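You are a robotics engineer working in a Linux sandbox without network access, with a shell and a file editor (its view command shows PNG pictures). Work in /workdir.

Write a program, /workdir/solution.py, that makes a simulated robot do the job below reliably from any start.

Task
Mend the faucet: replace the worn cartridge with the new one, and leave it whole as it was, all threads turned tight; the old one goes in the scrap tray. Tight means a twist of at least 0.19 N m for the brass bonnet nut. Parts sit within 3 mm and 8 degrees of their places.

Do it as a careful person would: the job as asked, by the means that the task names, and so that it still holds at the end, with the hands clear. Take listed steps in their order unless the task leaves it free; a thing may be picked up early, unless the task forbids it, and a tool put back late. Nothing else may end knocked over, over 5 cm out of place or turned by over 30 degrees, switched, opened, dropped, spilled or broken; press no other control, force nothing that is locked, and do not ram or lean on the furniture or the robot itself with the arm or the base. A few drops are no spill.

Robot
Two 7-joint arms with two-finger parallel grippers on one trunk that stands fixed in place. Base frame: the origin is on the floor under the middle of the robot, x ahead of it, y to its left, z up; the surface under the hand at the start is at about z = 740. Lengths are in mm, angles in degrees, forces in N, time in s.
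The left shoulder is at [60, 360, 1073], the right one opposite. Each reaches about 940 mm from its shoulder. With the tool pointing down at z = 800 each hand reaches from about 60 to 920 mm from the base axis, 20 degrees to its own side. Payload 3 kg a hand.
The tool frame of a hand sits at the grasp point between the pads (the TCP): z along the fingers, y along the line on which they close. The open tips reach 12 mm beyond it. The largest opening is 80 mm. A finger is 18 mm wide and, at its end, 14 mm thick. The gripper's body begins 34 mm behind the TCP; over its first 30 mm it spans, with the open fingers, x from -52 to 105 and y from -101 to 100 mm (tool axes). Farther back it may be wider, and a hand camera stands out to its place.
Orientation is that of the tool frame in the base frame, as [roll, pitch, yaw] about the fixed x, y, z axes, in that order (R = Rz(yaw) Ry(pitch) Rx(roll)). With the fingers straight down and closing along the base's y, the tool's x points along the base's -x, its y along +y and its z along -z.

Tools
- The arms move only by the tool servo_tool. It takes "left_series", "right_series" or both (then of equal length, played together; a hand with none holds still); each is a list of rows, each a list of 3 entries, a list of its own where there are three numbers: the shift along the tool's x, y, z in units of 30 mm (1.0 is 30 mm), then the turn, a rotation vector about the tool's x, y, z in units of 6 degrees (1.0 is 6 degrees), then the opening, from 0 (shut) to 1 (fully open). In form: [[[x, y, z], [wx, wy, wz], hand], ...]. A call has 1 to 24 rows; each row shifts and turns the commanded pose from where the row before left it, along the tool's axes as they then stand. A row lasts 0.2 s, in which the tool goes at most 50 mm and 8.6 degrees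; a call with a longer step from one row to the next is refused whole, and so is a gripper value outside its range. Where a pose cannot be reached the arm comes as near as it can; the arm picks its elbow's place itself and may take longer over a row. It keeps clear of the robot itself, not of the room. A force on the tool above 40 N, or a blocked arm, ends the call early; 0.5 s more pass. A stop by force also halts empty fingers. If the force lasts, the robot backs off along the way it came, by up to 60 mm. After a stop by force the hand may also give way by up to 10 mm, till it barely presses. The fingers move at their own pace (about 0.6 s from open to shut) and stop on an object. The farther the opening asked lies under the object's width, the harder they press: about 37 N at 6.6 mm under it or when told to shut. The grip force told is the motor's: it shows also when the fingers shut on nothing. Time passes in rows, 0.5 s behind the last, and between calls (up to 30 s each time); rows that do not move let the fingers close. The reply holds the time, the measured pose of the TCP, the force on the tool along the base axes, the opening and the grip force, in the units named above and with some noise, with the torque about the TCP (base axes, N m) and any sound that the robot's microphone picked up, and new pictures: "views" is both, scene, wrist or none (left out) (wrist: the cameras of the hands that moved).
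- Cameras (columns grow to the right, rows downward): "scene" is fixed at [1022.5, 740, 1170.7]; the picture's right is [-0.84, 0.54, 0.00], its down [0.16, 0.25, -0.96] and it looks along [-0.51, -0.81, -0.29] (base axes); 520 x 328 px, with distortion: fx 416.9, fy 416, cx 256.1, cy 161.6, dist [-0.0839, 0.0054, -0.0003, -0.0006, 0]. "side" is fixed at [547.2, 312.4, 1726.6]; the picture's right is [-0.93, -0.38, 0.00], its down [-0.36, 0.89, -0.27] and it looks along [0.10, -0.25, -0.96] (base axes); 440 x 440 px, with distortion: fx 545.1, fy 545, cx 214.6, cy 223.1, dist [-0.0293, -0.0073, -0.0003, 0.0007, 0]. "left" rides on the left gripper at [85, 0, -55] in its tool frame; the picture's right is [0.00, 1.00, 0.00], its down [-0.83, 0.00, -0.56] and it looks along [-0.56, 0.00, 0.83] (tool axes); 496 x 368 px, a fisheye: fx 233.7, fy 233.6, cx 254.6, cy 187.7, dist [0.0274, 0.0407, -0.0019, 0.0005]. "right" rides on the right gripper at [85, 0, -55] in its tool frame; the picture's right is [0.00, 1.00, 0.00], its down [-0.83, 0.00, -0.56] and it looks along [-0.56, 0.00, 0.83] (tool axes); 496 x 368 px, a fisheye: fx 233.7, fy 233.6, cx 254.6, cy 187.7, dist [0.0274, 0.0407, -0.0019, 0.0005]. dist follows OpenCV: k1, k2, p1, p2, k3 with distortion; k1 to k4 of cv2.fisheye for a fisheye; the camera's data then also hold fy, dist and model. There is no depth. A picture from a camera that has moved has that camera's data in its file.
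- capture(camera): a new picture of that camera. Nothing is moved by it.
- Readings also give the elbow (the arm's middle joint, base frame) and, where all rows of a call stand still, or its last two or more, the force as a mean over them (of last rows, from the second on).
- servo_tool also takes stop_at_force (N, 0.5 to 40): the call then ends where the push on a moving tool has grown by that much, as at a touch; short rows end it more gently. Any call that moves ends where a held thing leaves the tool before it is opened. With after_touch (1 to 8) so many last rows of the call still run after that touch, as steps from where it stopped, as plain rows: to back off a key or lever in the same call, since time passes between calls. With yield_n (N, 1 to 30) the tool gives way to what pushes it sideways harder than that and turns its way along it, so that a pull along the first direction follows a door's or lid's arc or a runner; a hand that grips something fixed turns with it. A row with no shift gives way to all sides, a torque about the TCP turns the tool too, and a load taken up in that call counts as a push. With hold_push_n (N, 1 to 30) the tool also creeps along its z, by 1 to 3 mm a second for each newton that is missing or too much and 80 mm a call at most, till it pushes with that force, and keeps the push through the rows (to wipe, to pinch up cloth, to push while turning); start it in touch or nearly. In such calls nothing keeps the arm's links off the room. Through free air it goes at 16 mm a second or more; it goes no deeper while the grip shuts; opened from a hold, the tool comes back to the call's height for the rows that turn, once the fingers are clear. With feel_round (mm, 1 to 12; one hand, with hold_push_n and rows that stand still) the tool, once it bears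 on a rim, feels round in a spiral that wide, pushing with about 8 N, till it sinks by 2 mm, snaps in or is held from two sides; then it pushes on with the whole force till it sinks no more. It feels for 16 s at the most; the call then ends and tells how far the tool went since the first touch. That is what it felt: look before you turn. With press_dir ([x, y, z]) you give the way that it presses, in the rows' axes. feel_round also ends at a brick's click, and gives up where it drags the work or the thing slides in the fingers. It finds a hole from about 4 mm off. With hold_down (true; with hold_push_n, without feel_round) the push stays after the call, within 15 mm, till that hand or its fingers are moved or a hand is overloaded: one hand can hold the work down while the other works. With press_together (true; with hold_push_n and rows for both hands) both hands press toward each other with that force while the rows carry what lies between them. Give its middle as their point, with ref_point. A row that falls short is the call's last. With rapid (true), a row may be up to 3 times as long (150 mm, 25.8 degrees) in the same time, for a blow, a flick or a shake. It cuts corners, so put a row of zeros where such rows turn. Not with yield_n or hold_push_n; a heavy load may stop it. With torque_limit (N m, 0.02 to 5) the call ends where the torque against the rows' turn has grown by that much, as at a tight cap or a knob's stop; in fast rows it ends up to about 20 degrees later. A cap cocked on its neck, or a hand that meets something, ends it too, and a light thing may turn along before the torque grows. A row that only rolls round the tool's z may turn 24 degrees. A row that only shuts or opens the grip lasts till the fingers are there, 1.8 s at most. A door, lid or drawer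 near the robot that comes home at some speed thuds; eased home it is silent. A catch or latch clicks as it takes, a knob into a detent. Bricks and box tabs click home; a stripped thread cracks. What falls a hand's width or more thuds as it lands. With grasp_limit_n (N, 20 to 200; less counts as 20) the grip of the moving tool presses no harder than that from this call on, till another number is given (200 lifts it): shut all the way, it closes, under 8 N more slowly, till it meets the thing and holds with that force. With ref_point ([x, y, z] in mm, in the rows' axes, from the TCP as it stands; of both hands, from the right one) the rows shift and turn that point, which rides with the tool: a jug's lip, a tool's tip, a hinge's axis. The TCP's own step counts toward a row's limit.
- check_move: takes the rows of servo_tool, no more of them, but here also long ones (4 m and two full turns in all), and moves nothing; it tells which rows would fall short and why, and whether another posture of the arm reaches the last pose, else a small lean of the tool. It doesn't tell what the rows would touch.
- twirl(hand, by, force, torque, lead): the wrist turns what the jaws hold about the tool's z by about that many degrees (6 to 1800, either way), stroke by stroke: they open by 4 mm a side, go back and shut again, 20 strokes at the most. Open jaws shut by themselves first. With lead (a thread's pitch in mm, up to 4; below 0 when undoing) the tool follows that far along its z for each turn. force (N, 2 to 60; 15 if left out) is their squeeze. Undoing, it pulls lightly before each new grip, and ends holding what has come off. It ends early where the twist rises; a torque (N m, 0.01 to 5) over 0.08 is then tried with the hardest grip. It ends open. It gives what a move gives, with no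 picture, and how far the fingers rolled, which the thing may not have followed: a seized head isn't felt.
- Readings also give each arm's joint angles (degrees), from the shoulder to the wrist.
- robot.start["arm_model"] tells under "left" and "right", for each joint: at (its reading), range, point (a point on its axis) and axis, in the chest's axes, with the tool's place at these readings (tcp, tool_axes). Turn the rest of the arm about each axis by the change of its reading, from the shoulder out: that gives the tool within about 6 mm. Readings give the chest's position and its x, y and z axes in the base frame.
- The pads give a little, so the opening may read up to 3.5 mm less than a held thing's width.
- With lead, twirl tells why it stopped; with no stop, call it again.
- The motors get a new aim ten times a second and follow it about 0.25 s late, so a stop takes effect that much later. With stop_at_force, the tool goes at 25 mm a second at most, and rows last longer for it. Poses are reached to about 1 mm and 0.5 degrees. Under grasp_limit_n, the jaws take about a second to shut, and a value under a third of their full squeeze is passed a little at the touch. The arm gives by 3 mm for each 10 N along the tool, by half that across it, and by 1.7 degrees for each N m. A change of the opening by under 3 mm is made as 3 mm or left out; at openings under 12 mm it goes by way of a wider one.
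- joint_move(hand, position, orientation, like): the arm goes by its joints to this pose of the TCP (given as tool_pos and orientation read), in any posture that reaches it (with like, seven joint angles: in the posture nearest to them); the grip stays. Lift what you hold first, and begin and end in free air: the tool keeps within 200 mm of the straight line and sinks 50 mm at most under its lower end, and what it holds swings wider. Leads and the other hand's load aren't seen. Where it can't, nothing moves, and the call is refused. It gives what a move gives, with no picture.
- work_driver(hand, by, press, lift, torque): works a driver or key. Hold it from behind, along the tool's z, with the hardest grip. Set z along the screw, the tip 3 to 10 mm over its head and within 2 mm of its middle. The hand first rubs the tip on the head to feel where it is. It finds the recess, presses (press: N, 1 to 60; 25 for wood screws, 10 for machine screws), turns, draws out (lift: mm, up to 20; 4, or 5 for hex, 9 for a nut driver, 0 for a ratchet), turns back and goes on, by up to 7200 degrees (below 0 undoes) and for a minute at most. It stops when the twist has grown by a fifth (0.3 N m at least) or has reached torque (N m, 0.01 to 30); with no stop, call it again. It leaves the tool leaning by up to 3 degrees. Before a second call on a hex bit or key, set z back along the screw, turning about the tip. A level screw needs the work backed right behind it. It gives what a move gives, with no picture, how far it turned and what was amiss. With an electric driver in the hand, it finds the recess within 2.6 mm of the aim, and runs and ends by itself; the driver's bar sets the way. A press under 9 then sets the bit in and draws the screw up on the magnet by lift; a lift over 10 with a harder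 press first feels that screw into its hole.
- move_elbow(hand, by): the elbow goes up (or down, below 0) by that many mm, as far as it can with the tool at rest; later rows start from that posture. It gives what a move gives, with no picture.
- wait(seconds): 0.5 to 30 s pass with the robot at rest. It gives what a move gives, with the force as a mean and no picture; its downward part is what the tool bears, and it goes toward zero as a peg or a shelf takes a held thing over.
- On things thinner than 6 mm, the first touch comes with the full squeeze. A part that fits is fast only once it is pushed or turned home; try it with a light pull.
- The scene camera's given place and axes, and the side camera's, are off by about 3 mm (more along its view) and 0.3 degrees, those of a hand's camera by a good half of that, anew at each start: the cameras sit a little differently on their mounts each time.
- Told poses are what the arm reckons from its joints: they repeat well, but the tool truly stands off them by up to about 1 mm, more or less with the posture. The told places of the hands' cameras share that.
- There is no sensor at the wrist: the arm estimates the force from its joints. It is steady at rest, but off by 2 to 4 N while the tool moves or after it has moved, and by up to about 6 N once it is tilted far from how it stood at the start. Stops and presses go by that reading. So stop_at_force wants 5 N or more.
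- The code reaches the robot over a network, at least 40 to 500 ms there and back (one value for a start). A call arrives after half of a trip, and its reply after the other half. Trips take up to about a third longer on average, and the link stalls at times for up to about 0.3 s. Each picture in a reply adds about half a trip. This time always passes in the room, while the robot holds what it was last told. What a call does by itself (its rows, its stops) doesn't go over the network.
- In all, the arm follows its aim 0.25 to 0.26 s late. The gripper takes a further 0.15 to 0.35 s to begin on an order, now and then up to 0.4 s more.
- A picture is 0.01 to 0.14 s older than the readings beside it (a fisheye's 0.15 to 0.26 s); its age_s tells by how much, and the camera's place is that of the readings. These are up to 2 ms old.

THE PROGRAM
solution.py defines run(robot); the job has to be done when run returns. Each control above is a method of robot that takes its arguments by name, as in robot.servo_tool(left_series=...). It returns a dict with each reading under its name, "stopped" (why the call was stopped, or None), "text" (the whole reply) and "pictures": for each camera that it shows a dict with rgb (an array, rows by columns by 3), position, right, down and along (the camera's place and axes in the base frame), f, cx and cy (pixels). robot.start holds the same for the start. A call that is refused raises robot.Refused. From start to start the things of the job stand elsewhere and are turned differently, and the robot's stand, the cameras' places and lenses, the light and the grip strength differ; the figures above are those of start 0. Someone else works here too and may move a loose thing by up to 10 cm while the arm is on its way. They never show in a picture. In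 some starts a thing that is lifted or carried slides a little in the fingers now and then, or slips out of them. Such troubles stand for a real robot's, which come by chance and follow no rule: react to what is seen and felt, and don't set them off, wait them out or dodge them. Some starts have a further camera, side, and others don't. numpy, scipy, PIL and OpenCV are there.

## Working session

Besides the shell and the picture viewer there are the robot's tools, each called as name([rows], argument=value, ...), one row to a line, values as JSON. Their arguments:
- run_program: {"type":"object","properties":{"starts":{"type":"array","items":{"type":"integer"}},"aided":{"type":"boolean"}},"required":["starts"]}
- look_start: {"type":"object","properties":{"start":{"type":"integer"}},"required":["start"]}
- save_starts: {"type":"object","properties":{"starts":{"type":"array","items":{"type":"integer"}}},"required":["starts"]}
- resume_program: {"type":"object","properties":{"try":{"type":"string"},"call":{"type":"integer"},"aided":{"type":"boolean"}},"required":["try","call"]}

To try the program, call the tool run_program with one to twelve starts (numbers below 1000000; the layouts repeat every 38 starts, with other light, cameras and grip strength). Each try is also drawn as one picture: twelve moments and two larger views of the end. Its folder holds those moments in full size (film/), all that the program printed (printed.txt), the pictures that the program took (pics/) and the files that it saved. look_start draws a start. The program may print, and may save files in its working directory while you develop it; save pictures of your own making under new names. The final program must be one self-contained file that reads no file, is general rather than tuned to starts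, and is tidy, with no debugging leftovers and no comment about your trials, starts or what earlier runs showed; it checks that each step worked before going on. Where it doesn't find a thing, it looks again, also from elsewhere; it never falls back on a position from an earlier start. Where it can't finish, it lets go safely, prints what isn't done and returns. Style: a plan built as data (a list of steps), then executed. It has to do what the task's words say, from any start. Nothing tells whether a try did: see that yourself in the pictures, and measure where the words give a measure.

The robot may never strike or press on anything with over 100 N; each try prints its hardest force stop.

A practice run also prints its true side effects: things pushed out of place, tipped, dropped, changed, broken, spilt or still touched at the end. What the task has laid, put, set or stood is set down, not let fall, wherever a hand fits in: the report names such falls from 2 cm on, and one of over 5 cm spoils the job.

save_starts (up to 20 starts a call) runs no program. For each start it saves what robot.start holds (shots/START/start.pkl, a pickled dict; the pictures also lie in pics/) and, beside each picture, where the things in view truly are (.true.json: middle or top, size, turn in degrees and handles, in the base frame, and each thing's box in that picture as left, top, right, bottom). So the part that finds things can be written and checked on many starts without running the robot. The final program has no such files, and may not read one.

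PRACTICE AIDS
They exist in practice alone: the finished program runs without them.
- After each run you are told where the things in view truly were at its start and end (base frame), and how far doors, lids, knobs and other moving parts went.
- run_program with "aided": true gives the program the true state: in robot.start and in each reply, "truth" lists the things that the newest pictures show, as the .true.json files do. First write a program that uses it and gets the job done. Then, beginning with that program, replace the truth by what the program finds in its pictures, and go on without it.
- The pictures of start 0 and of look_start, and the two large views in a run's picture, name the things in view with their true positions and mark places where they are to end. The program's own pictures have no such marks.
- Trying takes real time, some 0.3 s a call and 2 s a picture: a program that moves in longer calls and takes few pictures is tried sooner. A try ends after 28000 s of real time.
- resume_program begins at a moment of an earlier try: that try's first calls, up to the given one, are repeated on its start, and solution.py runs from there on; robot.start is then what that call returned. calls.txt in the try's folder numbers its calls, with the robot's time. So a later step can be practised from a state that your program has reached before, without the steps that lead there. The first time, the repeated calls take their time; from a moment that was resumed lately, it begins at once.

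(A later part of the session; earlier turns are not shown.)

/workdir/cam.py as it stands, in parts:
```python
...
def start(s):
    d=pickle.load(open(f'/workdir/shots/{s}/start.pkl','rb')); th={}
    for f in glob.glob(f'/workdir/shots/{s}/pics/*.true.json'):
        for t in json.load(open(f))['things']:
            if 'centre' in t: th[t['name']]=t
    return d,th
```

```bash
cd /workdir; ls; echo; cat lib.py; echo ------; cat cam.py; echo ------; cat mont.py; ls runs
```

```text
__pycache__
cam.py
crops.py
lib.py
mont.py
pics
runs
shots
solution.py
start0
tools_dump.py
view

import numpy as np, cv2
from scipy.spatial.transform import Rotation as Rot
def rpy(o): return Rot.from_euler('xyz',o,degrees=True).as_matrix()
def down(heading,tilt=0.0):
    return Rot.from_euler('z',heading,degrees=True).as_matrix()@Rot.from_euler('y',-tilt,degrees=True).as_matrix()@np.diag([-1.,1,-1])
def wrap(a): return (a+180)%360-180
class Arm:
    def __init__(s,robot,name,opening=None):
        s.robot=robot; s.name=name; s.last=robot.start; s.open=s.gap/80 if opening is None else opening/80
        s.sign=1 if name=='left' else -1
        s.sh=np.array([60,360*s.sign])
        s.sync()
    def sync(s):
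        s.p=s.pos; s.Rc=s.R
        y=s.Rc[:,1]; h=np.degrees(np.arctan2(y[1],y[0]))-90
        d=s.p[:2]-s.sh; g=np.degrees(np.arctan2(d[1],d[0]))+s.sign*s.last[s.name+'_joint angles'][6]
        s.h=g+wrap(h-g); s.lean=np.degrees(np.arcsin(-s.Rc[2,0]))
    @property
    def pos(s): return np.array(s.last[s.name+'_tool_pos'],float)
    @property
    def R(s): return rpy(s.last[s.name+'_orientation'])
    @property
    def gap(s): return s.last[s.name+'_finger_gap']
    @property
    def force(s): return np.array(s.last[s.name+'_wrist_force'])
    @property
    def torque(s): return np.array(s.last[s.name+'_torque'])
    def show(s,tag=''):
        l=s.last;n=s.name
        print(tag,'t',l['time_s'],l[n+'_tool_pos'],l[n+'_orientation'],'F',l[n+'_wrist_force'],'T',l[n+'_torque'],'gap',l[n+'_finger_gap'],l[n+'_grip_force'],(l['stopped'] or '')[:200])
    def servo(s,rows,**k):
        s.last=s.robot.servo_tool(**{s.name+'_series':[[list(map(float,r[0])),list(map(float,r[1])),float(r[2])] for r in rows]},**k); return s.last
    def go(s,pos=None,h=None,lean=None,opening=None,step=40.,turn=8.,rest=0,dz=0,**k):
        if opening is not None: s.open=opening/80
        pos=(s.p if pos is None else np.array(pos,float))+[0,0,dz]; h=s.h if h is None else h; lean=s.lean if lean is None else lean
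        n=max(1,int(np.ceil(max(np.linalg.norm(pos-s.p)/step,np.hypot(h-s.h,lean-s.lean)/turn))))
        p0=s.p.copy(); rows=[]; p,R=s.p,s.Rc
        for i in range(1,n+1):
            q=p0+(pos-p0)*i/n; Q=down(s.h+(h-s.h)*i/n,s.lean+(lean-s.lean)*i/n)
            rows.append([R.T@(q-p)/30,np.degrees(Rot.from_matrix(R.T@Q).as_rotvec())/6,s.open]); p,R=q,Q
        rows+=[[[0,0,0],[0,0,0],s.open]]*rest
        for i in range(0,len(rows),24):
            s.servo(rows[i:i+24],**k)
            if s.last['stopped']: break
        if s.last['stopped']:
            if "row's line" in s.last['stopped'] and abs(h-s.h)<1e-6 and np.linalg.norm(pos-p0)>0:
                u=(pos-p0)/np.linalg.norm(pos-p0); s.p=p0+u*((s.pos-p0)@u); s.Rc=R
            else: s.sync()
        else: s.p,s.Rc,s.h,s.lean=pos,R,h,lean
        return s.last
    def grip(s,opening,**k):
        s.open=opening/80
        return s.servo([[[0,0,0],[0,0,0],s.open]]*1,**k)
    def shot(s,cam=None):
        return s.robot.capture(camera=cam or s.name)
def truth(r,keys=('lever','dome','nut','ring','cartridge')):
    for t in r.get('truth',[]):
        if any(k in t['name'] for k in keys): print('    ',t['name'],t.get('centre'),t['size'],t['yaw'],t.get('tilt'),t.get('foot_top_z'))
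def extra(r): return [l for l in r['text'].split('\n') if not l.startswith(('left','right','chest','time_s'))]
F0=np.array([618.8,-60.])
def uv(u,v,F=F0,ang=45):
    a=np.radians(ang); return F+u*np.array([np.cos(a),np.sin(a)])+v*np.array([-np.sin(a),np.cos(a)])
------
import numpy as np, cv2, json, pickle, glob
class View:
    def __init__(s,p):
        s.rgb=p['rgb']; s.pos=np.array(p['position'],float)
        M=np.array([p['right'],p['down'],p['along']],float); U,_,Vt=np.linalg.svd(M); s.M=U@Vt
        s.f=np.array([p['f'],p.get('fy',p['f'])]); s.c=np.array([p['cx'],p['cy']]); s.k=np.array(p.get('dist',[0]*5),float); s.fish=p.get('model')=='fisheye'
    def project(s,P):
        q=(np.asarray(P,float)-s.pos)@s.M.T; k=s.k
        if s.fish:
            r=np.hypot(q[...,0],q[...,1])+1e-9; t=np.arctan2(r,q[...,2]); t2=t*t
            d=t*(1+t2*(k[0]+t2*(k[1]+t2*(k[2]+t2*k[3]))))
            return q[...,:2]*(d/r)[...,None]*s.f+s.c
        x=q[...,0]/q[...,2]; y=q[...,1]/q[...,2]; r2=x*x+y*y; g=1+r2*(k[0]+r2*(k[1]+r2*k[4]))
        return np.stack([x*g+2*k[2]*x*y+k[3]*(r2+2*x*x),y*g+k[2]*(r2+2*y*y)+2*k[3]*x*y],-1)*s.f+s.c
    def ray(s,uv):
        uv=np.asarray(uv,float); n=((uv-s.c)/s.f).reshape(-1,1,2)
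        if s.fish:
            n=n[:,0]; d=np.hypot(n[:,0],n[:,1])+1e-12; t=d.copy(); k=s.k
            for _ in range(20):
                t2=t*t; t-=(t*(1+t2*(k[0]+t2*(k[1]+t2*(k[2]+t2*k[3]))))-d)/(1+t2*(3*k[0]+t2*(5*k[1]+t2*(7*k[2]+t2*9*k[3]))))
            q=np.c_[n*(np.sin(t)/d)[:,None],np.cos(t)]
        else:
            n=cv2.undistortPoints(n,np.eye(3),s.k)[:,0]; q=np.c_[n,np.ones(len(n))]; q/=np.linalg.norm(q,axis=1)[:,None]
        return (q@s.M).reshape(uv.shape[:-1]+(3,))
    def at(s,uv,z):
        d=s.ray(uv); return s.pos+d*((z-s.pos[2])/d[...,2])[...,None]
    def top(s,c,ang,half,z,res=1.0):
        g=np.arange(-half,half,res); U,V=np.meshgrid(g,-g); a=np.radians(ang)
        P=np.stack([c[0]+U*np.cos(a)-V*np.sin(a),c[1]+U*np.sin(a)+V*np.cos(a),np.full_like(U,z,float)],-1)
        uv=s.project(P).astype(np.float32)
        return cv2.remap(s.rgb,uv[...,0],uv[...,1],cv2.INTER_CUBIC)
def load(png):
    p=json.load(open(png.replace('.png','.json'))); p['rgb']=cv2.imread(png)[:,:,::-1].copy(); return View(p)
def start(s):
    d=pickle.load(open(f'/workdir/shots/{s}/start.pkl','rb')); th={}
    for f in glob.glob(f'/workdir/shots/{s}/pics/*.true.json'):
        for t in json.load(open(f))['things']:
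            if 'centre' in t: th[t['name']]=t
    return d,th
------
import sys,cv2,numpy as np
def mont(ims,cols,out,labels=None,scale=1):
    ims=[cv2.resize(i,None,fx=scale,fy=scale,interpolation=cv2.INTER_CUBIC if scale>1 else cv2.INTER_AREA) if scale!=1 else i for i in ims]
    h=max(i.shape[0] for i in ims); w=max(i.shape[1] for i in ims)
    rows=(len(ims)+cols-1)//cols
    M=np.zeros((rows*h,cols*w,3),np.uint8)
    for k,i in enumerate(ims):
        r,c=divmod(k,cols)
        M[r*h:r*h+i.shape[0],c*w:c*w+i.shape[1]]=i
        if labels: cv2.putText(M,str(labels[k]),(c*w+4,r*h+16),0,0.55,(0,255,255),2)
    cv2.imwrite(out,M)
if __name__=='__main__':
    out,cols,scale=sys.argv[1],int(sys.argv[2]),float(sys.argv[3])
    fs=sys.argv[4:]
    mont([cv2.imread(f) for f in fs],cols,out,[f.replace('shots/','').replace('/pics/','/')[-24:] for f in fs],scale)
003_start0
004_start0
005_start0
006_start0
007_start0
008_start0
009_start0
010_start0
011_start0
012_start0
013_start0
014_start0
015_start0
016_start0
017_start0
018_start0
019_start0
```

```bash
cd /workdir; cat solution.py | head -80; ls shots/0 shots/0/pics; cat shots/0/pics/*side*.true.json; cat shots/0/pics/000_side.json
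```

```text
import sys; sys.path.insert(0,'/workdir')
from lib import *
def run(robot):
    a=Arm(robot,'right',0); F=F0
    a.grip(70); a.sync(); a.go([*F,950],lean=0); a.go(h=45); a.show()
    a.p=a.pos
    P=uv(-160,55)
    a.go([*P,950],45); a.go([*P,830],opening=80); a.shot(); a.go([*P,778],step=10); a.grip(0); a.show('dome'); truth(a.shot(),['dome'])
    a.go([*P,950]); a.go([*F,950],45); a.go([*F,920]); a.shot()
    for d in ((3,0),(2,0),(1,0),(-3,0),(-2,0),(0,2),(0,-2),(0,0)):
        a.go([*(F+d),900],step=10); a.go([*(F+d),858],step=3,stop_at_force=7); print(d,a.pos,a.force,bool(a.last['stopped']))
        if d!=(0,0): a.go([*(F+d),900],step=10)
    for z in (854,852,850,848,846,844,842,840):
        a.go([*F,z],step=2); print('   ',z,a.pos,a.force,extra(a.last))
    a.go([*F,848]); a.grip(80); a.go([*F,950]); truth(a.shot(),['dome'])
    P=uv(-160,-50)
    a.go([*P,950],45); a.go([*P,830],opening=70); a.shot(); a.go([*P,762],step=10); a.grip(0); a.show('lever'); truth(a.shot(),['lever'])
    a.go([*P,950]); a.go([*F,950],45); a.go([*F,920]); a.shot()
    for d,h in (((3,0),45),((2,0),45),((1,0),45),((-3,0),45),((-2,0),45),((-1,0),45),((0,2),45),((0,-2),45),((0,0),55),((0,0),75),((0,0),45)):
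        a.go([*(F+d),905],h,step=10); a.go([*(F+d),874],step=2,stop_at_force=7); print(d,h,a.pos,a.force,bool(a.last['stopped']))
        if (d,h)!=((0,0),45): a.go([*(F+d),905],step=10)
    truth(a.shot(),['lever'])
    for i in range(3):
        a.go(dz=-2); a.show()
    truth(a.shot(),['lever'])
    a.go(dz=6);a.grip(80); a.go([*F,950]); truth(a.shot())
shots/0:
pics
start.pkl

shots/0/pics:
000_left.json
000_left.png
000_left.true.json
000_right.json
000_right.png
000_right.true.json
000_scene.json
000_scene.png
000_scene.true.json
000_side.json
000_side.png
000_side.true.json
{"time_s": 0.0, "things": [{"name": "new cartridge", "centre": [454.0, -26.0, 777.0], "size": [35.0, 38.0, 74.0], "yaw": 97.0, "tilt": 0, "foot_top_z": [740.0, 814.0], "box": [316, 208, 337, 223]}, {"name": "faucet lever", "centre": [644.0, -35.0, 879.0], "size": [115.0, 45.0, 40.0], "yaw": -135.0, "tilt": 4, "foot_top_z": [855.0, 903.0], "box": [204, 133, 269, 169]}, {"name": "chrome dome", "centre": [619.0, -60.0, 834.0], "size": [55.0, 55.0, 48.0], "yaw": -135.0, "tilt": 0, "foot_top_z": [810.0, 858.0], "box": [238, 143, 271, 177]}, {"name": "scrap tray", "top": [601.0, 104.0, 744.0], "size": [100.0, 76.0], "yaw": -153.0}, {"name": "scrap tray", "centre": [601.0, 104.0, 752.0], "size": [110.0, 85.0, 25.0], "yaw": -153.0, "tilt": 0, "foot_top_z": [740.0, 765.0], "box": [196, 229, 261, 281]}, {"name": "faucet leaflet", "centre": [849.0, -96.0, 873.0], "size": [420.0, 193.0, 265.0], "yaw": -134.0, "tilt": 0, "foot_top_z": [740.0, 1005.0], "box": [-12, -5, 265, 201]}, {"name": "blue liner tile", "centre": [745.0, 250.0, 748.0], "size": [100.0, 16.0, 16.0], "yaw": -45.0, "tilt": 0, "foot_top_z": [740.0, 756.0], "box": [110, 273, 138, 327]}, {"name": "green tile", "centre": [764.0, 320.0, 745.0],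 "size": [48.0, 48.0, 10.0], "yaw": -135.0, "tilt": 0, "foot_top_z": [740.0, 750.0], "box": [80, 315, 115, 351]}]}{"position": [547.2, 312.4, 1726.6], "right": [-0.9264, -0.3767, 0.0], "down": [-0.3623, 0.8909, -0.2739], "along": [0.1032, -0.2537, -0.9618], "f": 545.1, "cx": 214.6, "cy": 223.1, "fy": 545.0, "dist": [-0.0293, -0.0073, -0.0003, 0.0007, 0], "model": "radial", "age_s": 0.043}
```

View /workdir/start0/pics/000_side.png

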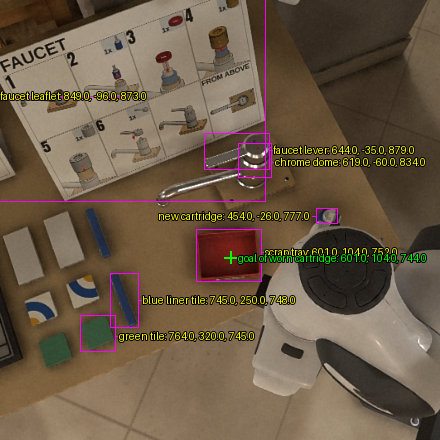

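```bash
cd /workdir; ls view; python3 mont.py view/a.png 2 1.5 shots/0/pics/000_scene.png shots/0/pics/000_side.png shots/0/pics/000_left.png shots/0/pics/000_right.png; ls runs/003_start0/pics runs/015_start0/pics | head -120
```

```text
a.png
b.png
scene.png
side.png
runs/003_start0/pics:
000_left.json
000_left.png
000_right.json
000_right.png
000_scene.json
000_scene.png
000_side.json
000_side.png
002_right.json
002_right.png
004_right.json
004_right.png
007_right.json
007_right.png
009_right.json
009_right.png
013_right.json
013_right.png
015_right.json
015_right.png
018_right.json
018_right.png
020_right.json
020_right.png
023_right.json
023_right.png
025_right.json
025_right.png
029_right.json
029_right.png
031_right.json
031_right.png

runs/015_start0/pics:
000_left.json
000_left.png
000_right.json
000_right.png
000_scene.json
000_scene.png
000_side.json
000_side.png
008_right.json
008_right.png
016_right.json
016_right.png
021_right.json
021_right.png
027_right.json
027_right.png
035_right.json
035_right.png
040_right.json
040_right.png
076_right.json
076_right.png
084_right.json
084_right.png
089_right.json
089_right.png
092_right.json
092_right.png
095_right.json
095_right.png
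102_right.json
102_right.png
107_right.json
107_right.png
113_right.json
113_right.png
120_right.json
120_right.png
125_right.json
125_right.png
128_right.json
128_right.png
130_right.json
130_right.png
```

View /workdir/view/a.png

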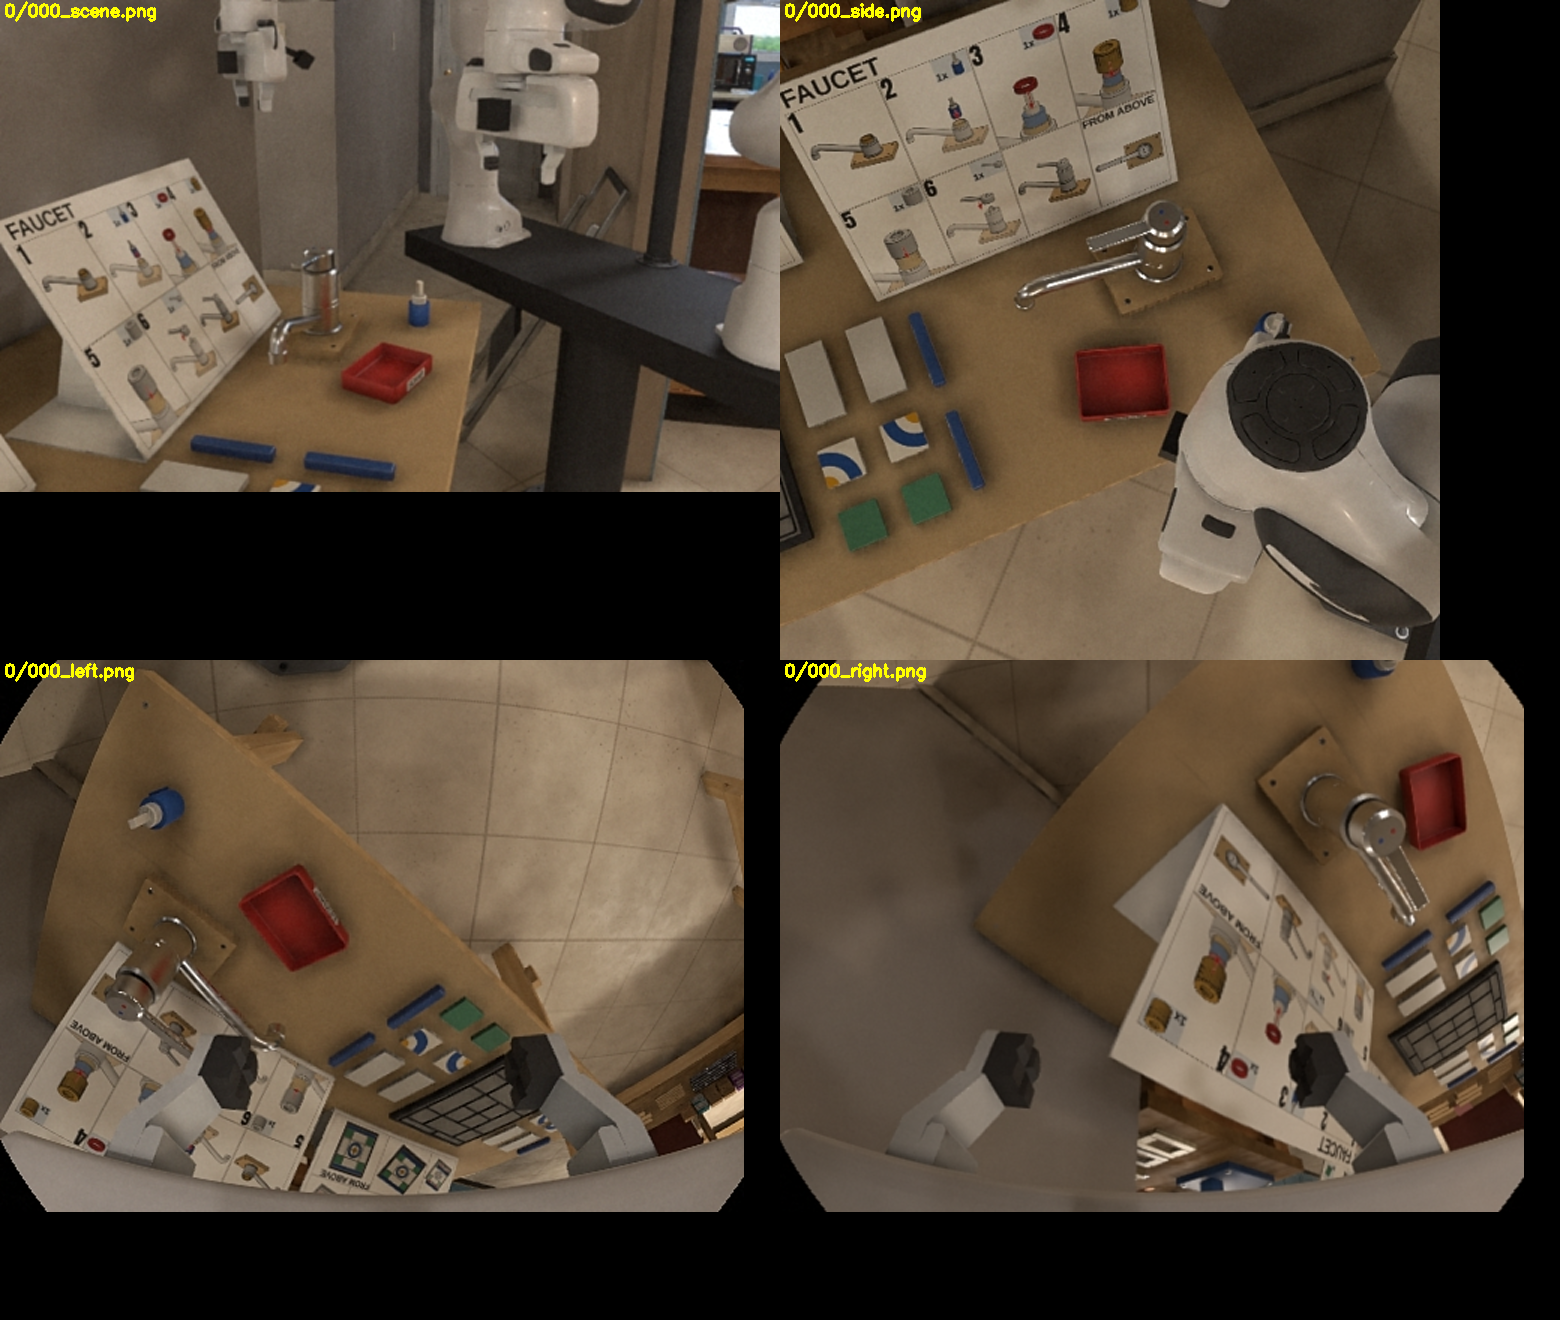

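```bash
cd /workdir; python3 mont.py view/a.png 5 0.8 $(for i in $(seq 0 19); do echo shots/$i/pics/000_side.png; done); python3 mont.py view/b.png 5 0.8 $(for i in $(seq 20 39); do echo shots/$i/pics/000_side.png; done)
```

```text
(no output)
```

View /workdir/view/a.png

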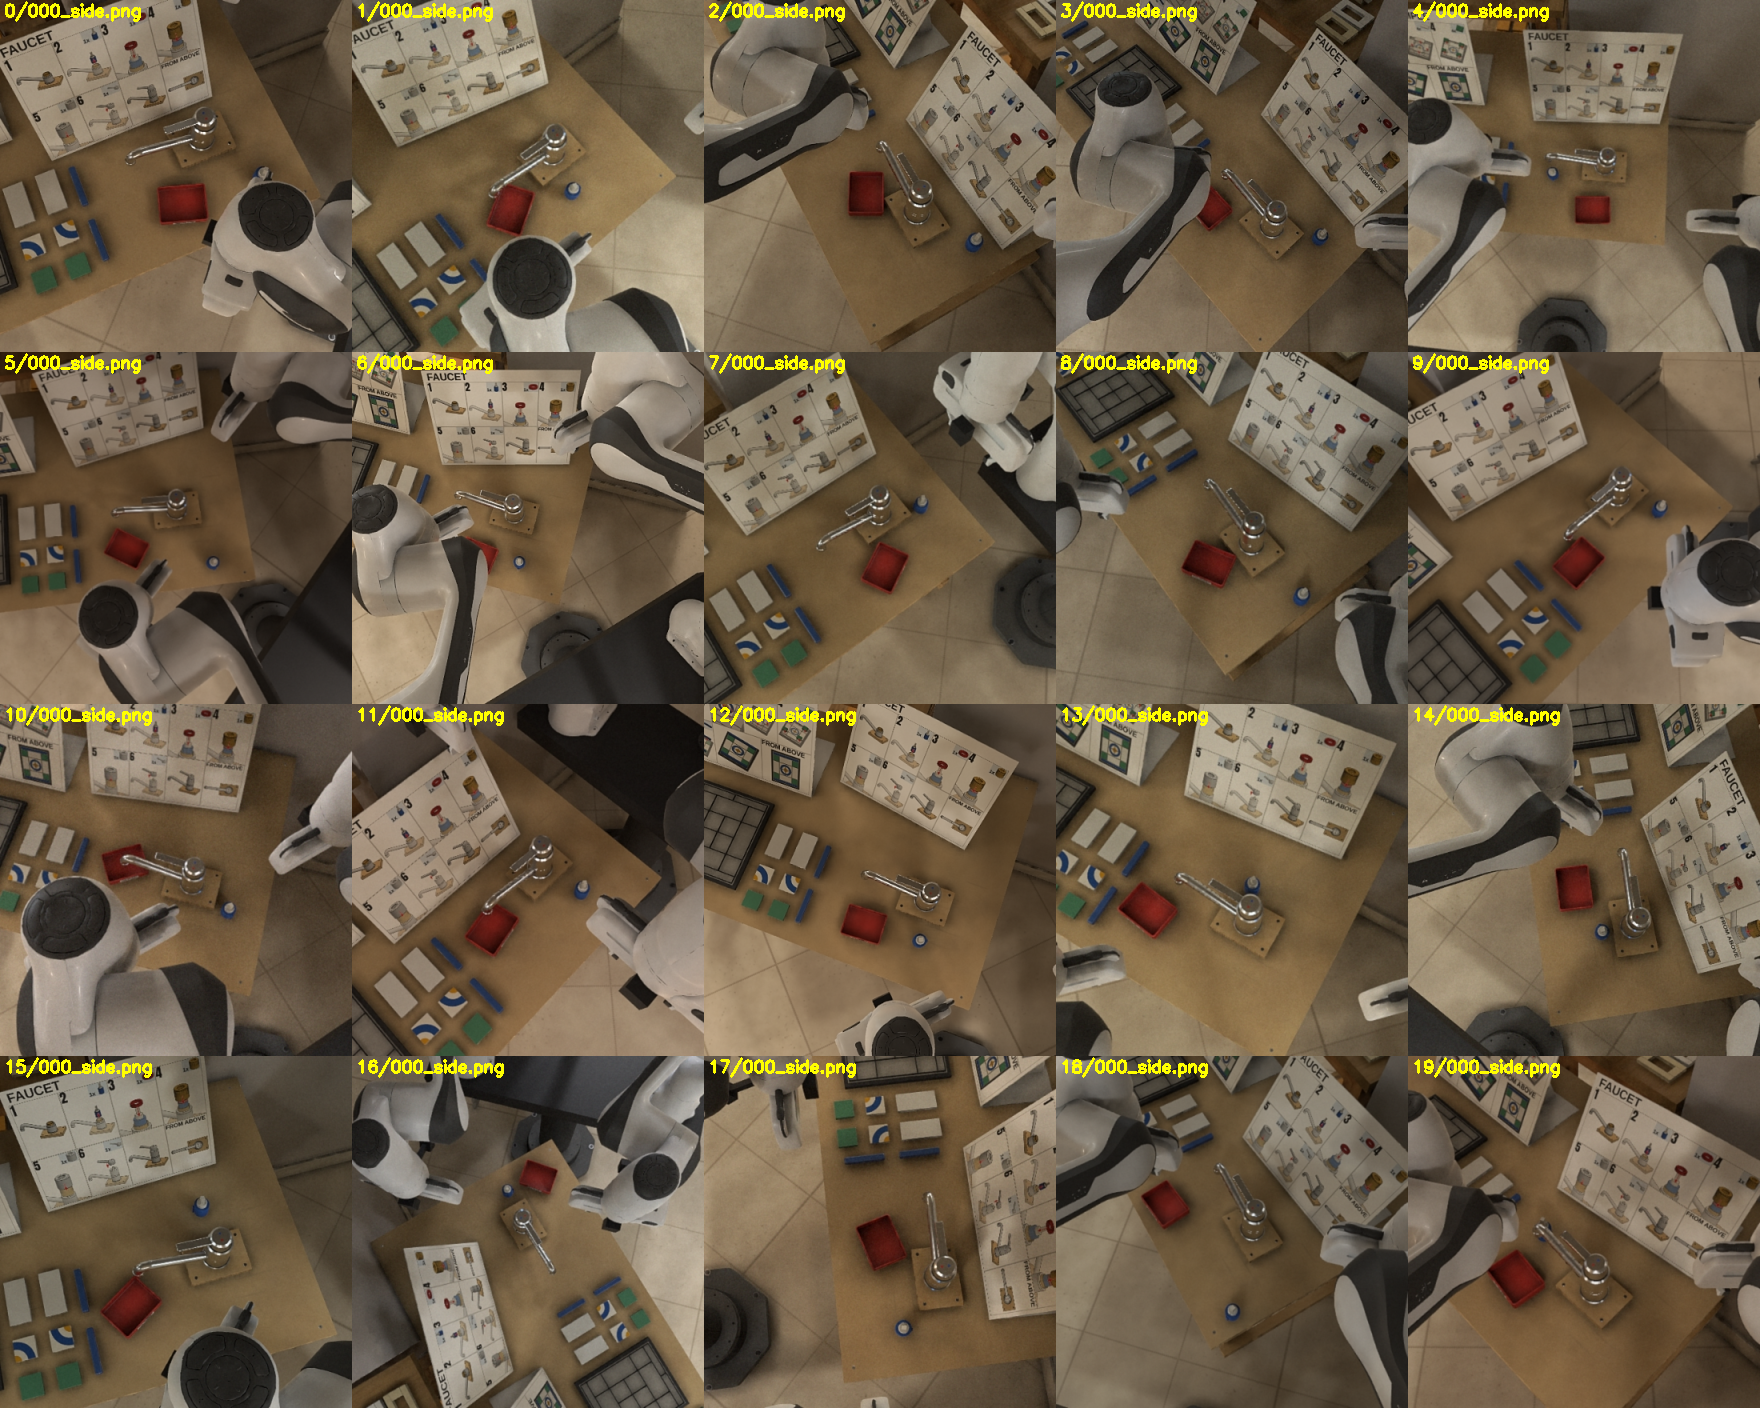

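View /workdir/view/b.png

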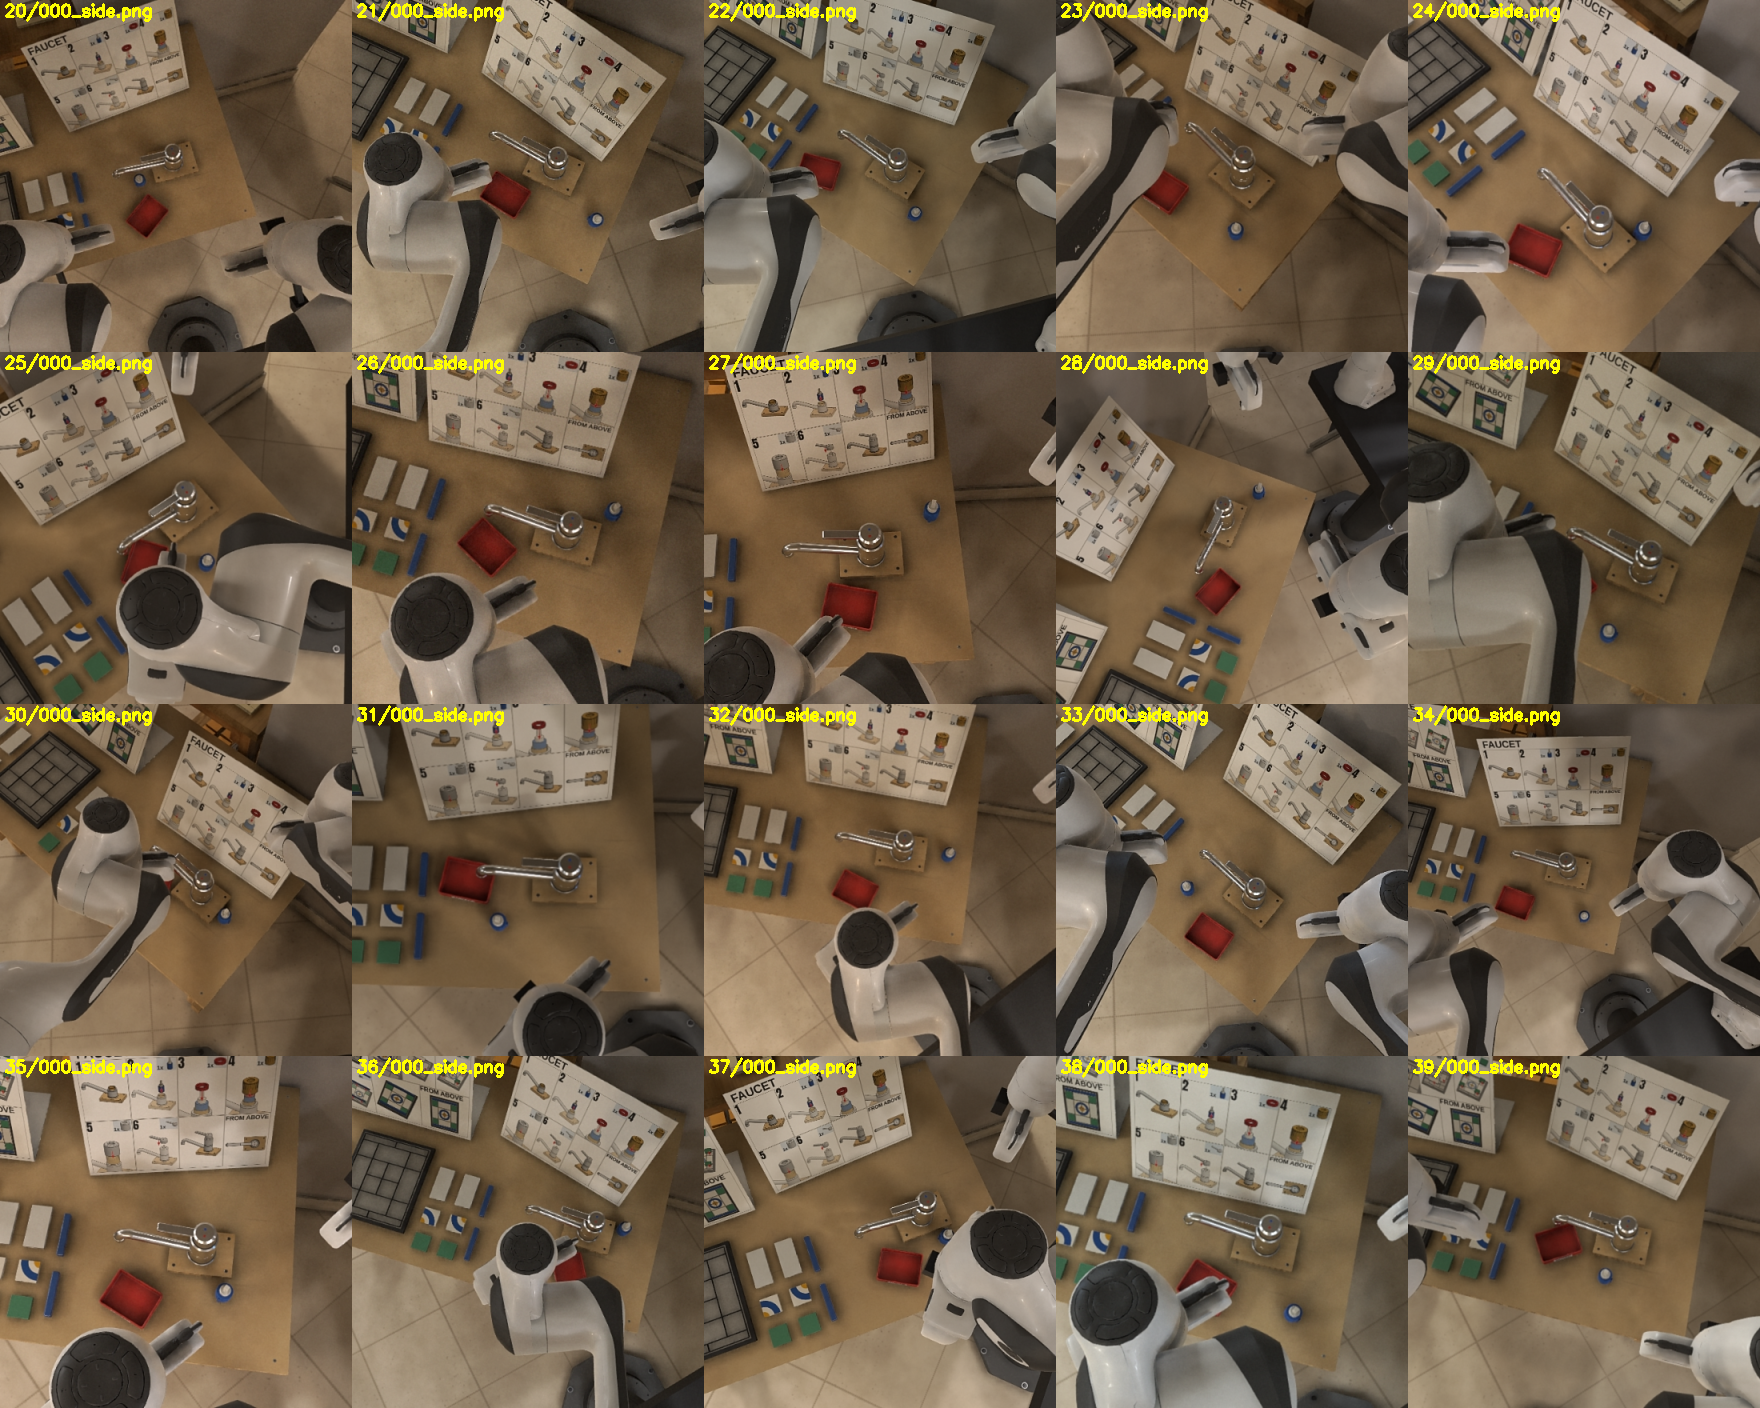

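```bash
cd /workdir; cat > layouts.py <<'E'
from cam import *
import numpy as np
def lay(s):
    d,th=start(s)
    D=th.get('chrome dome') ; F=np.array(D['centre'][:2]); a=(D['yaw']+180)%360
    return d,th,F,a
if __name__=='__main__':
  for s in range(40):
    d,th,F,a=lay(s); c,si=np.cos(np.radians(a)),np.sin(np.radians(a))
    def uv(p): q=np.array(p[:2])-F; return np.round([q[0]*c+q[1]*si,-q[0]*si+q[1]*c]).astype(int)
    def rr(p): return int(np.hypot(p[0]-60,p[1]+360)),int(np.hypot(p[0]-60,p[1]-360))
    C=th['new cartridge'];T=th['scrap tray'];L=th.get('faucet leaflet')
    print(s,'F',F.astype(int),'a',a,rr(F),'| C',uv(C['centre']),rr(C['centre']),int(C['yaw']),'| T',uv(T['centre']),rr(T['centre']),'| L',uv(L['centre']),int((L['yaw']-a)%360-180),'| hands',np.round(d['left_tool_pos']).astype(int),np.round(d['right_tool_pos']).astype(int))
E
python3 layouts.py; python3 mont.py view/a.png 5 0.72 $(for i in $(seq 0 14); do echo shots/$i/pics/000_left.png shots/$i/pics/000_right.png; done)
```

```text
0 F [619 -60] a 45.0 (634, 699) | C [-93 141] (516, 551) 97 | T [103 129] (712, 598) | L [ 137 -188] 1 | hands [ 483  204 1040] [ 636 -248 1094]Traceback (most recent call last):
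  File "/workdir/layouts.py", line 13, in <module>
    print(s,'F',F.astype(int),'a',a,rr(F),'| C',uv(C['centre']),rr(C['centre']),int(C['yaw']),'| T',uv(T['centre']),rr(T['centre']),'| L',uv(L['centre']),int((L['yaw']-a)%360-180),'| hands',np.round(d['left_tool_pos']).astype(int),np.round(d['right_tool_pos']).astype(int))
                                                                                                                                             ~^^^^^^^^^^
TypeError: 'NoneType' object is not subscriptable
```

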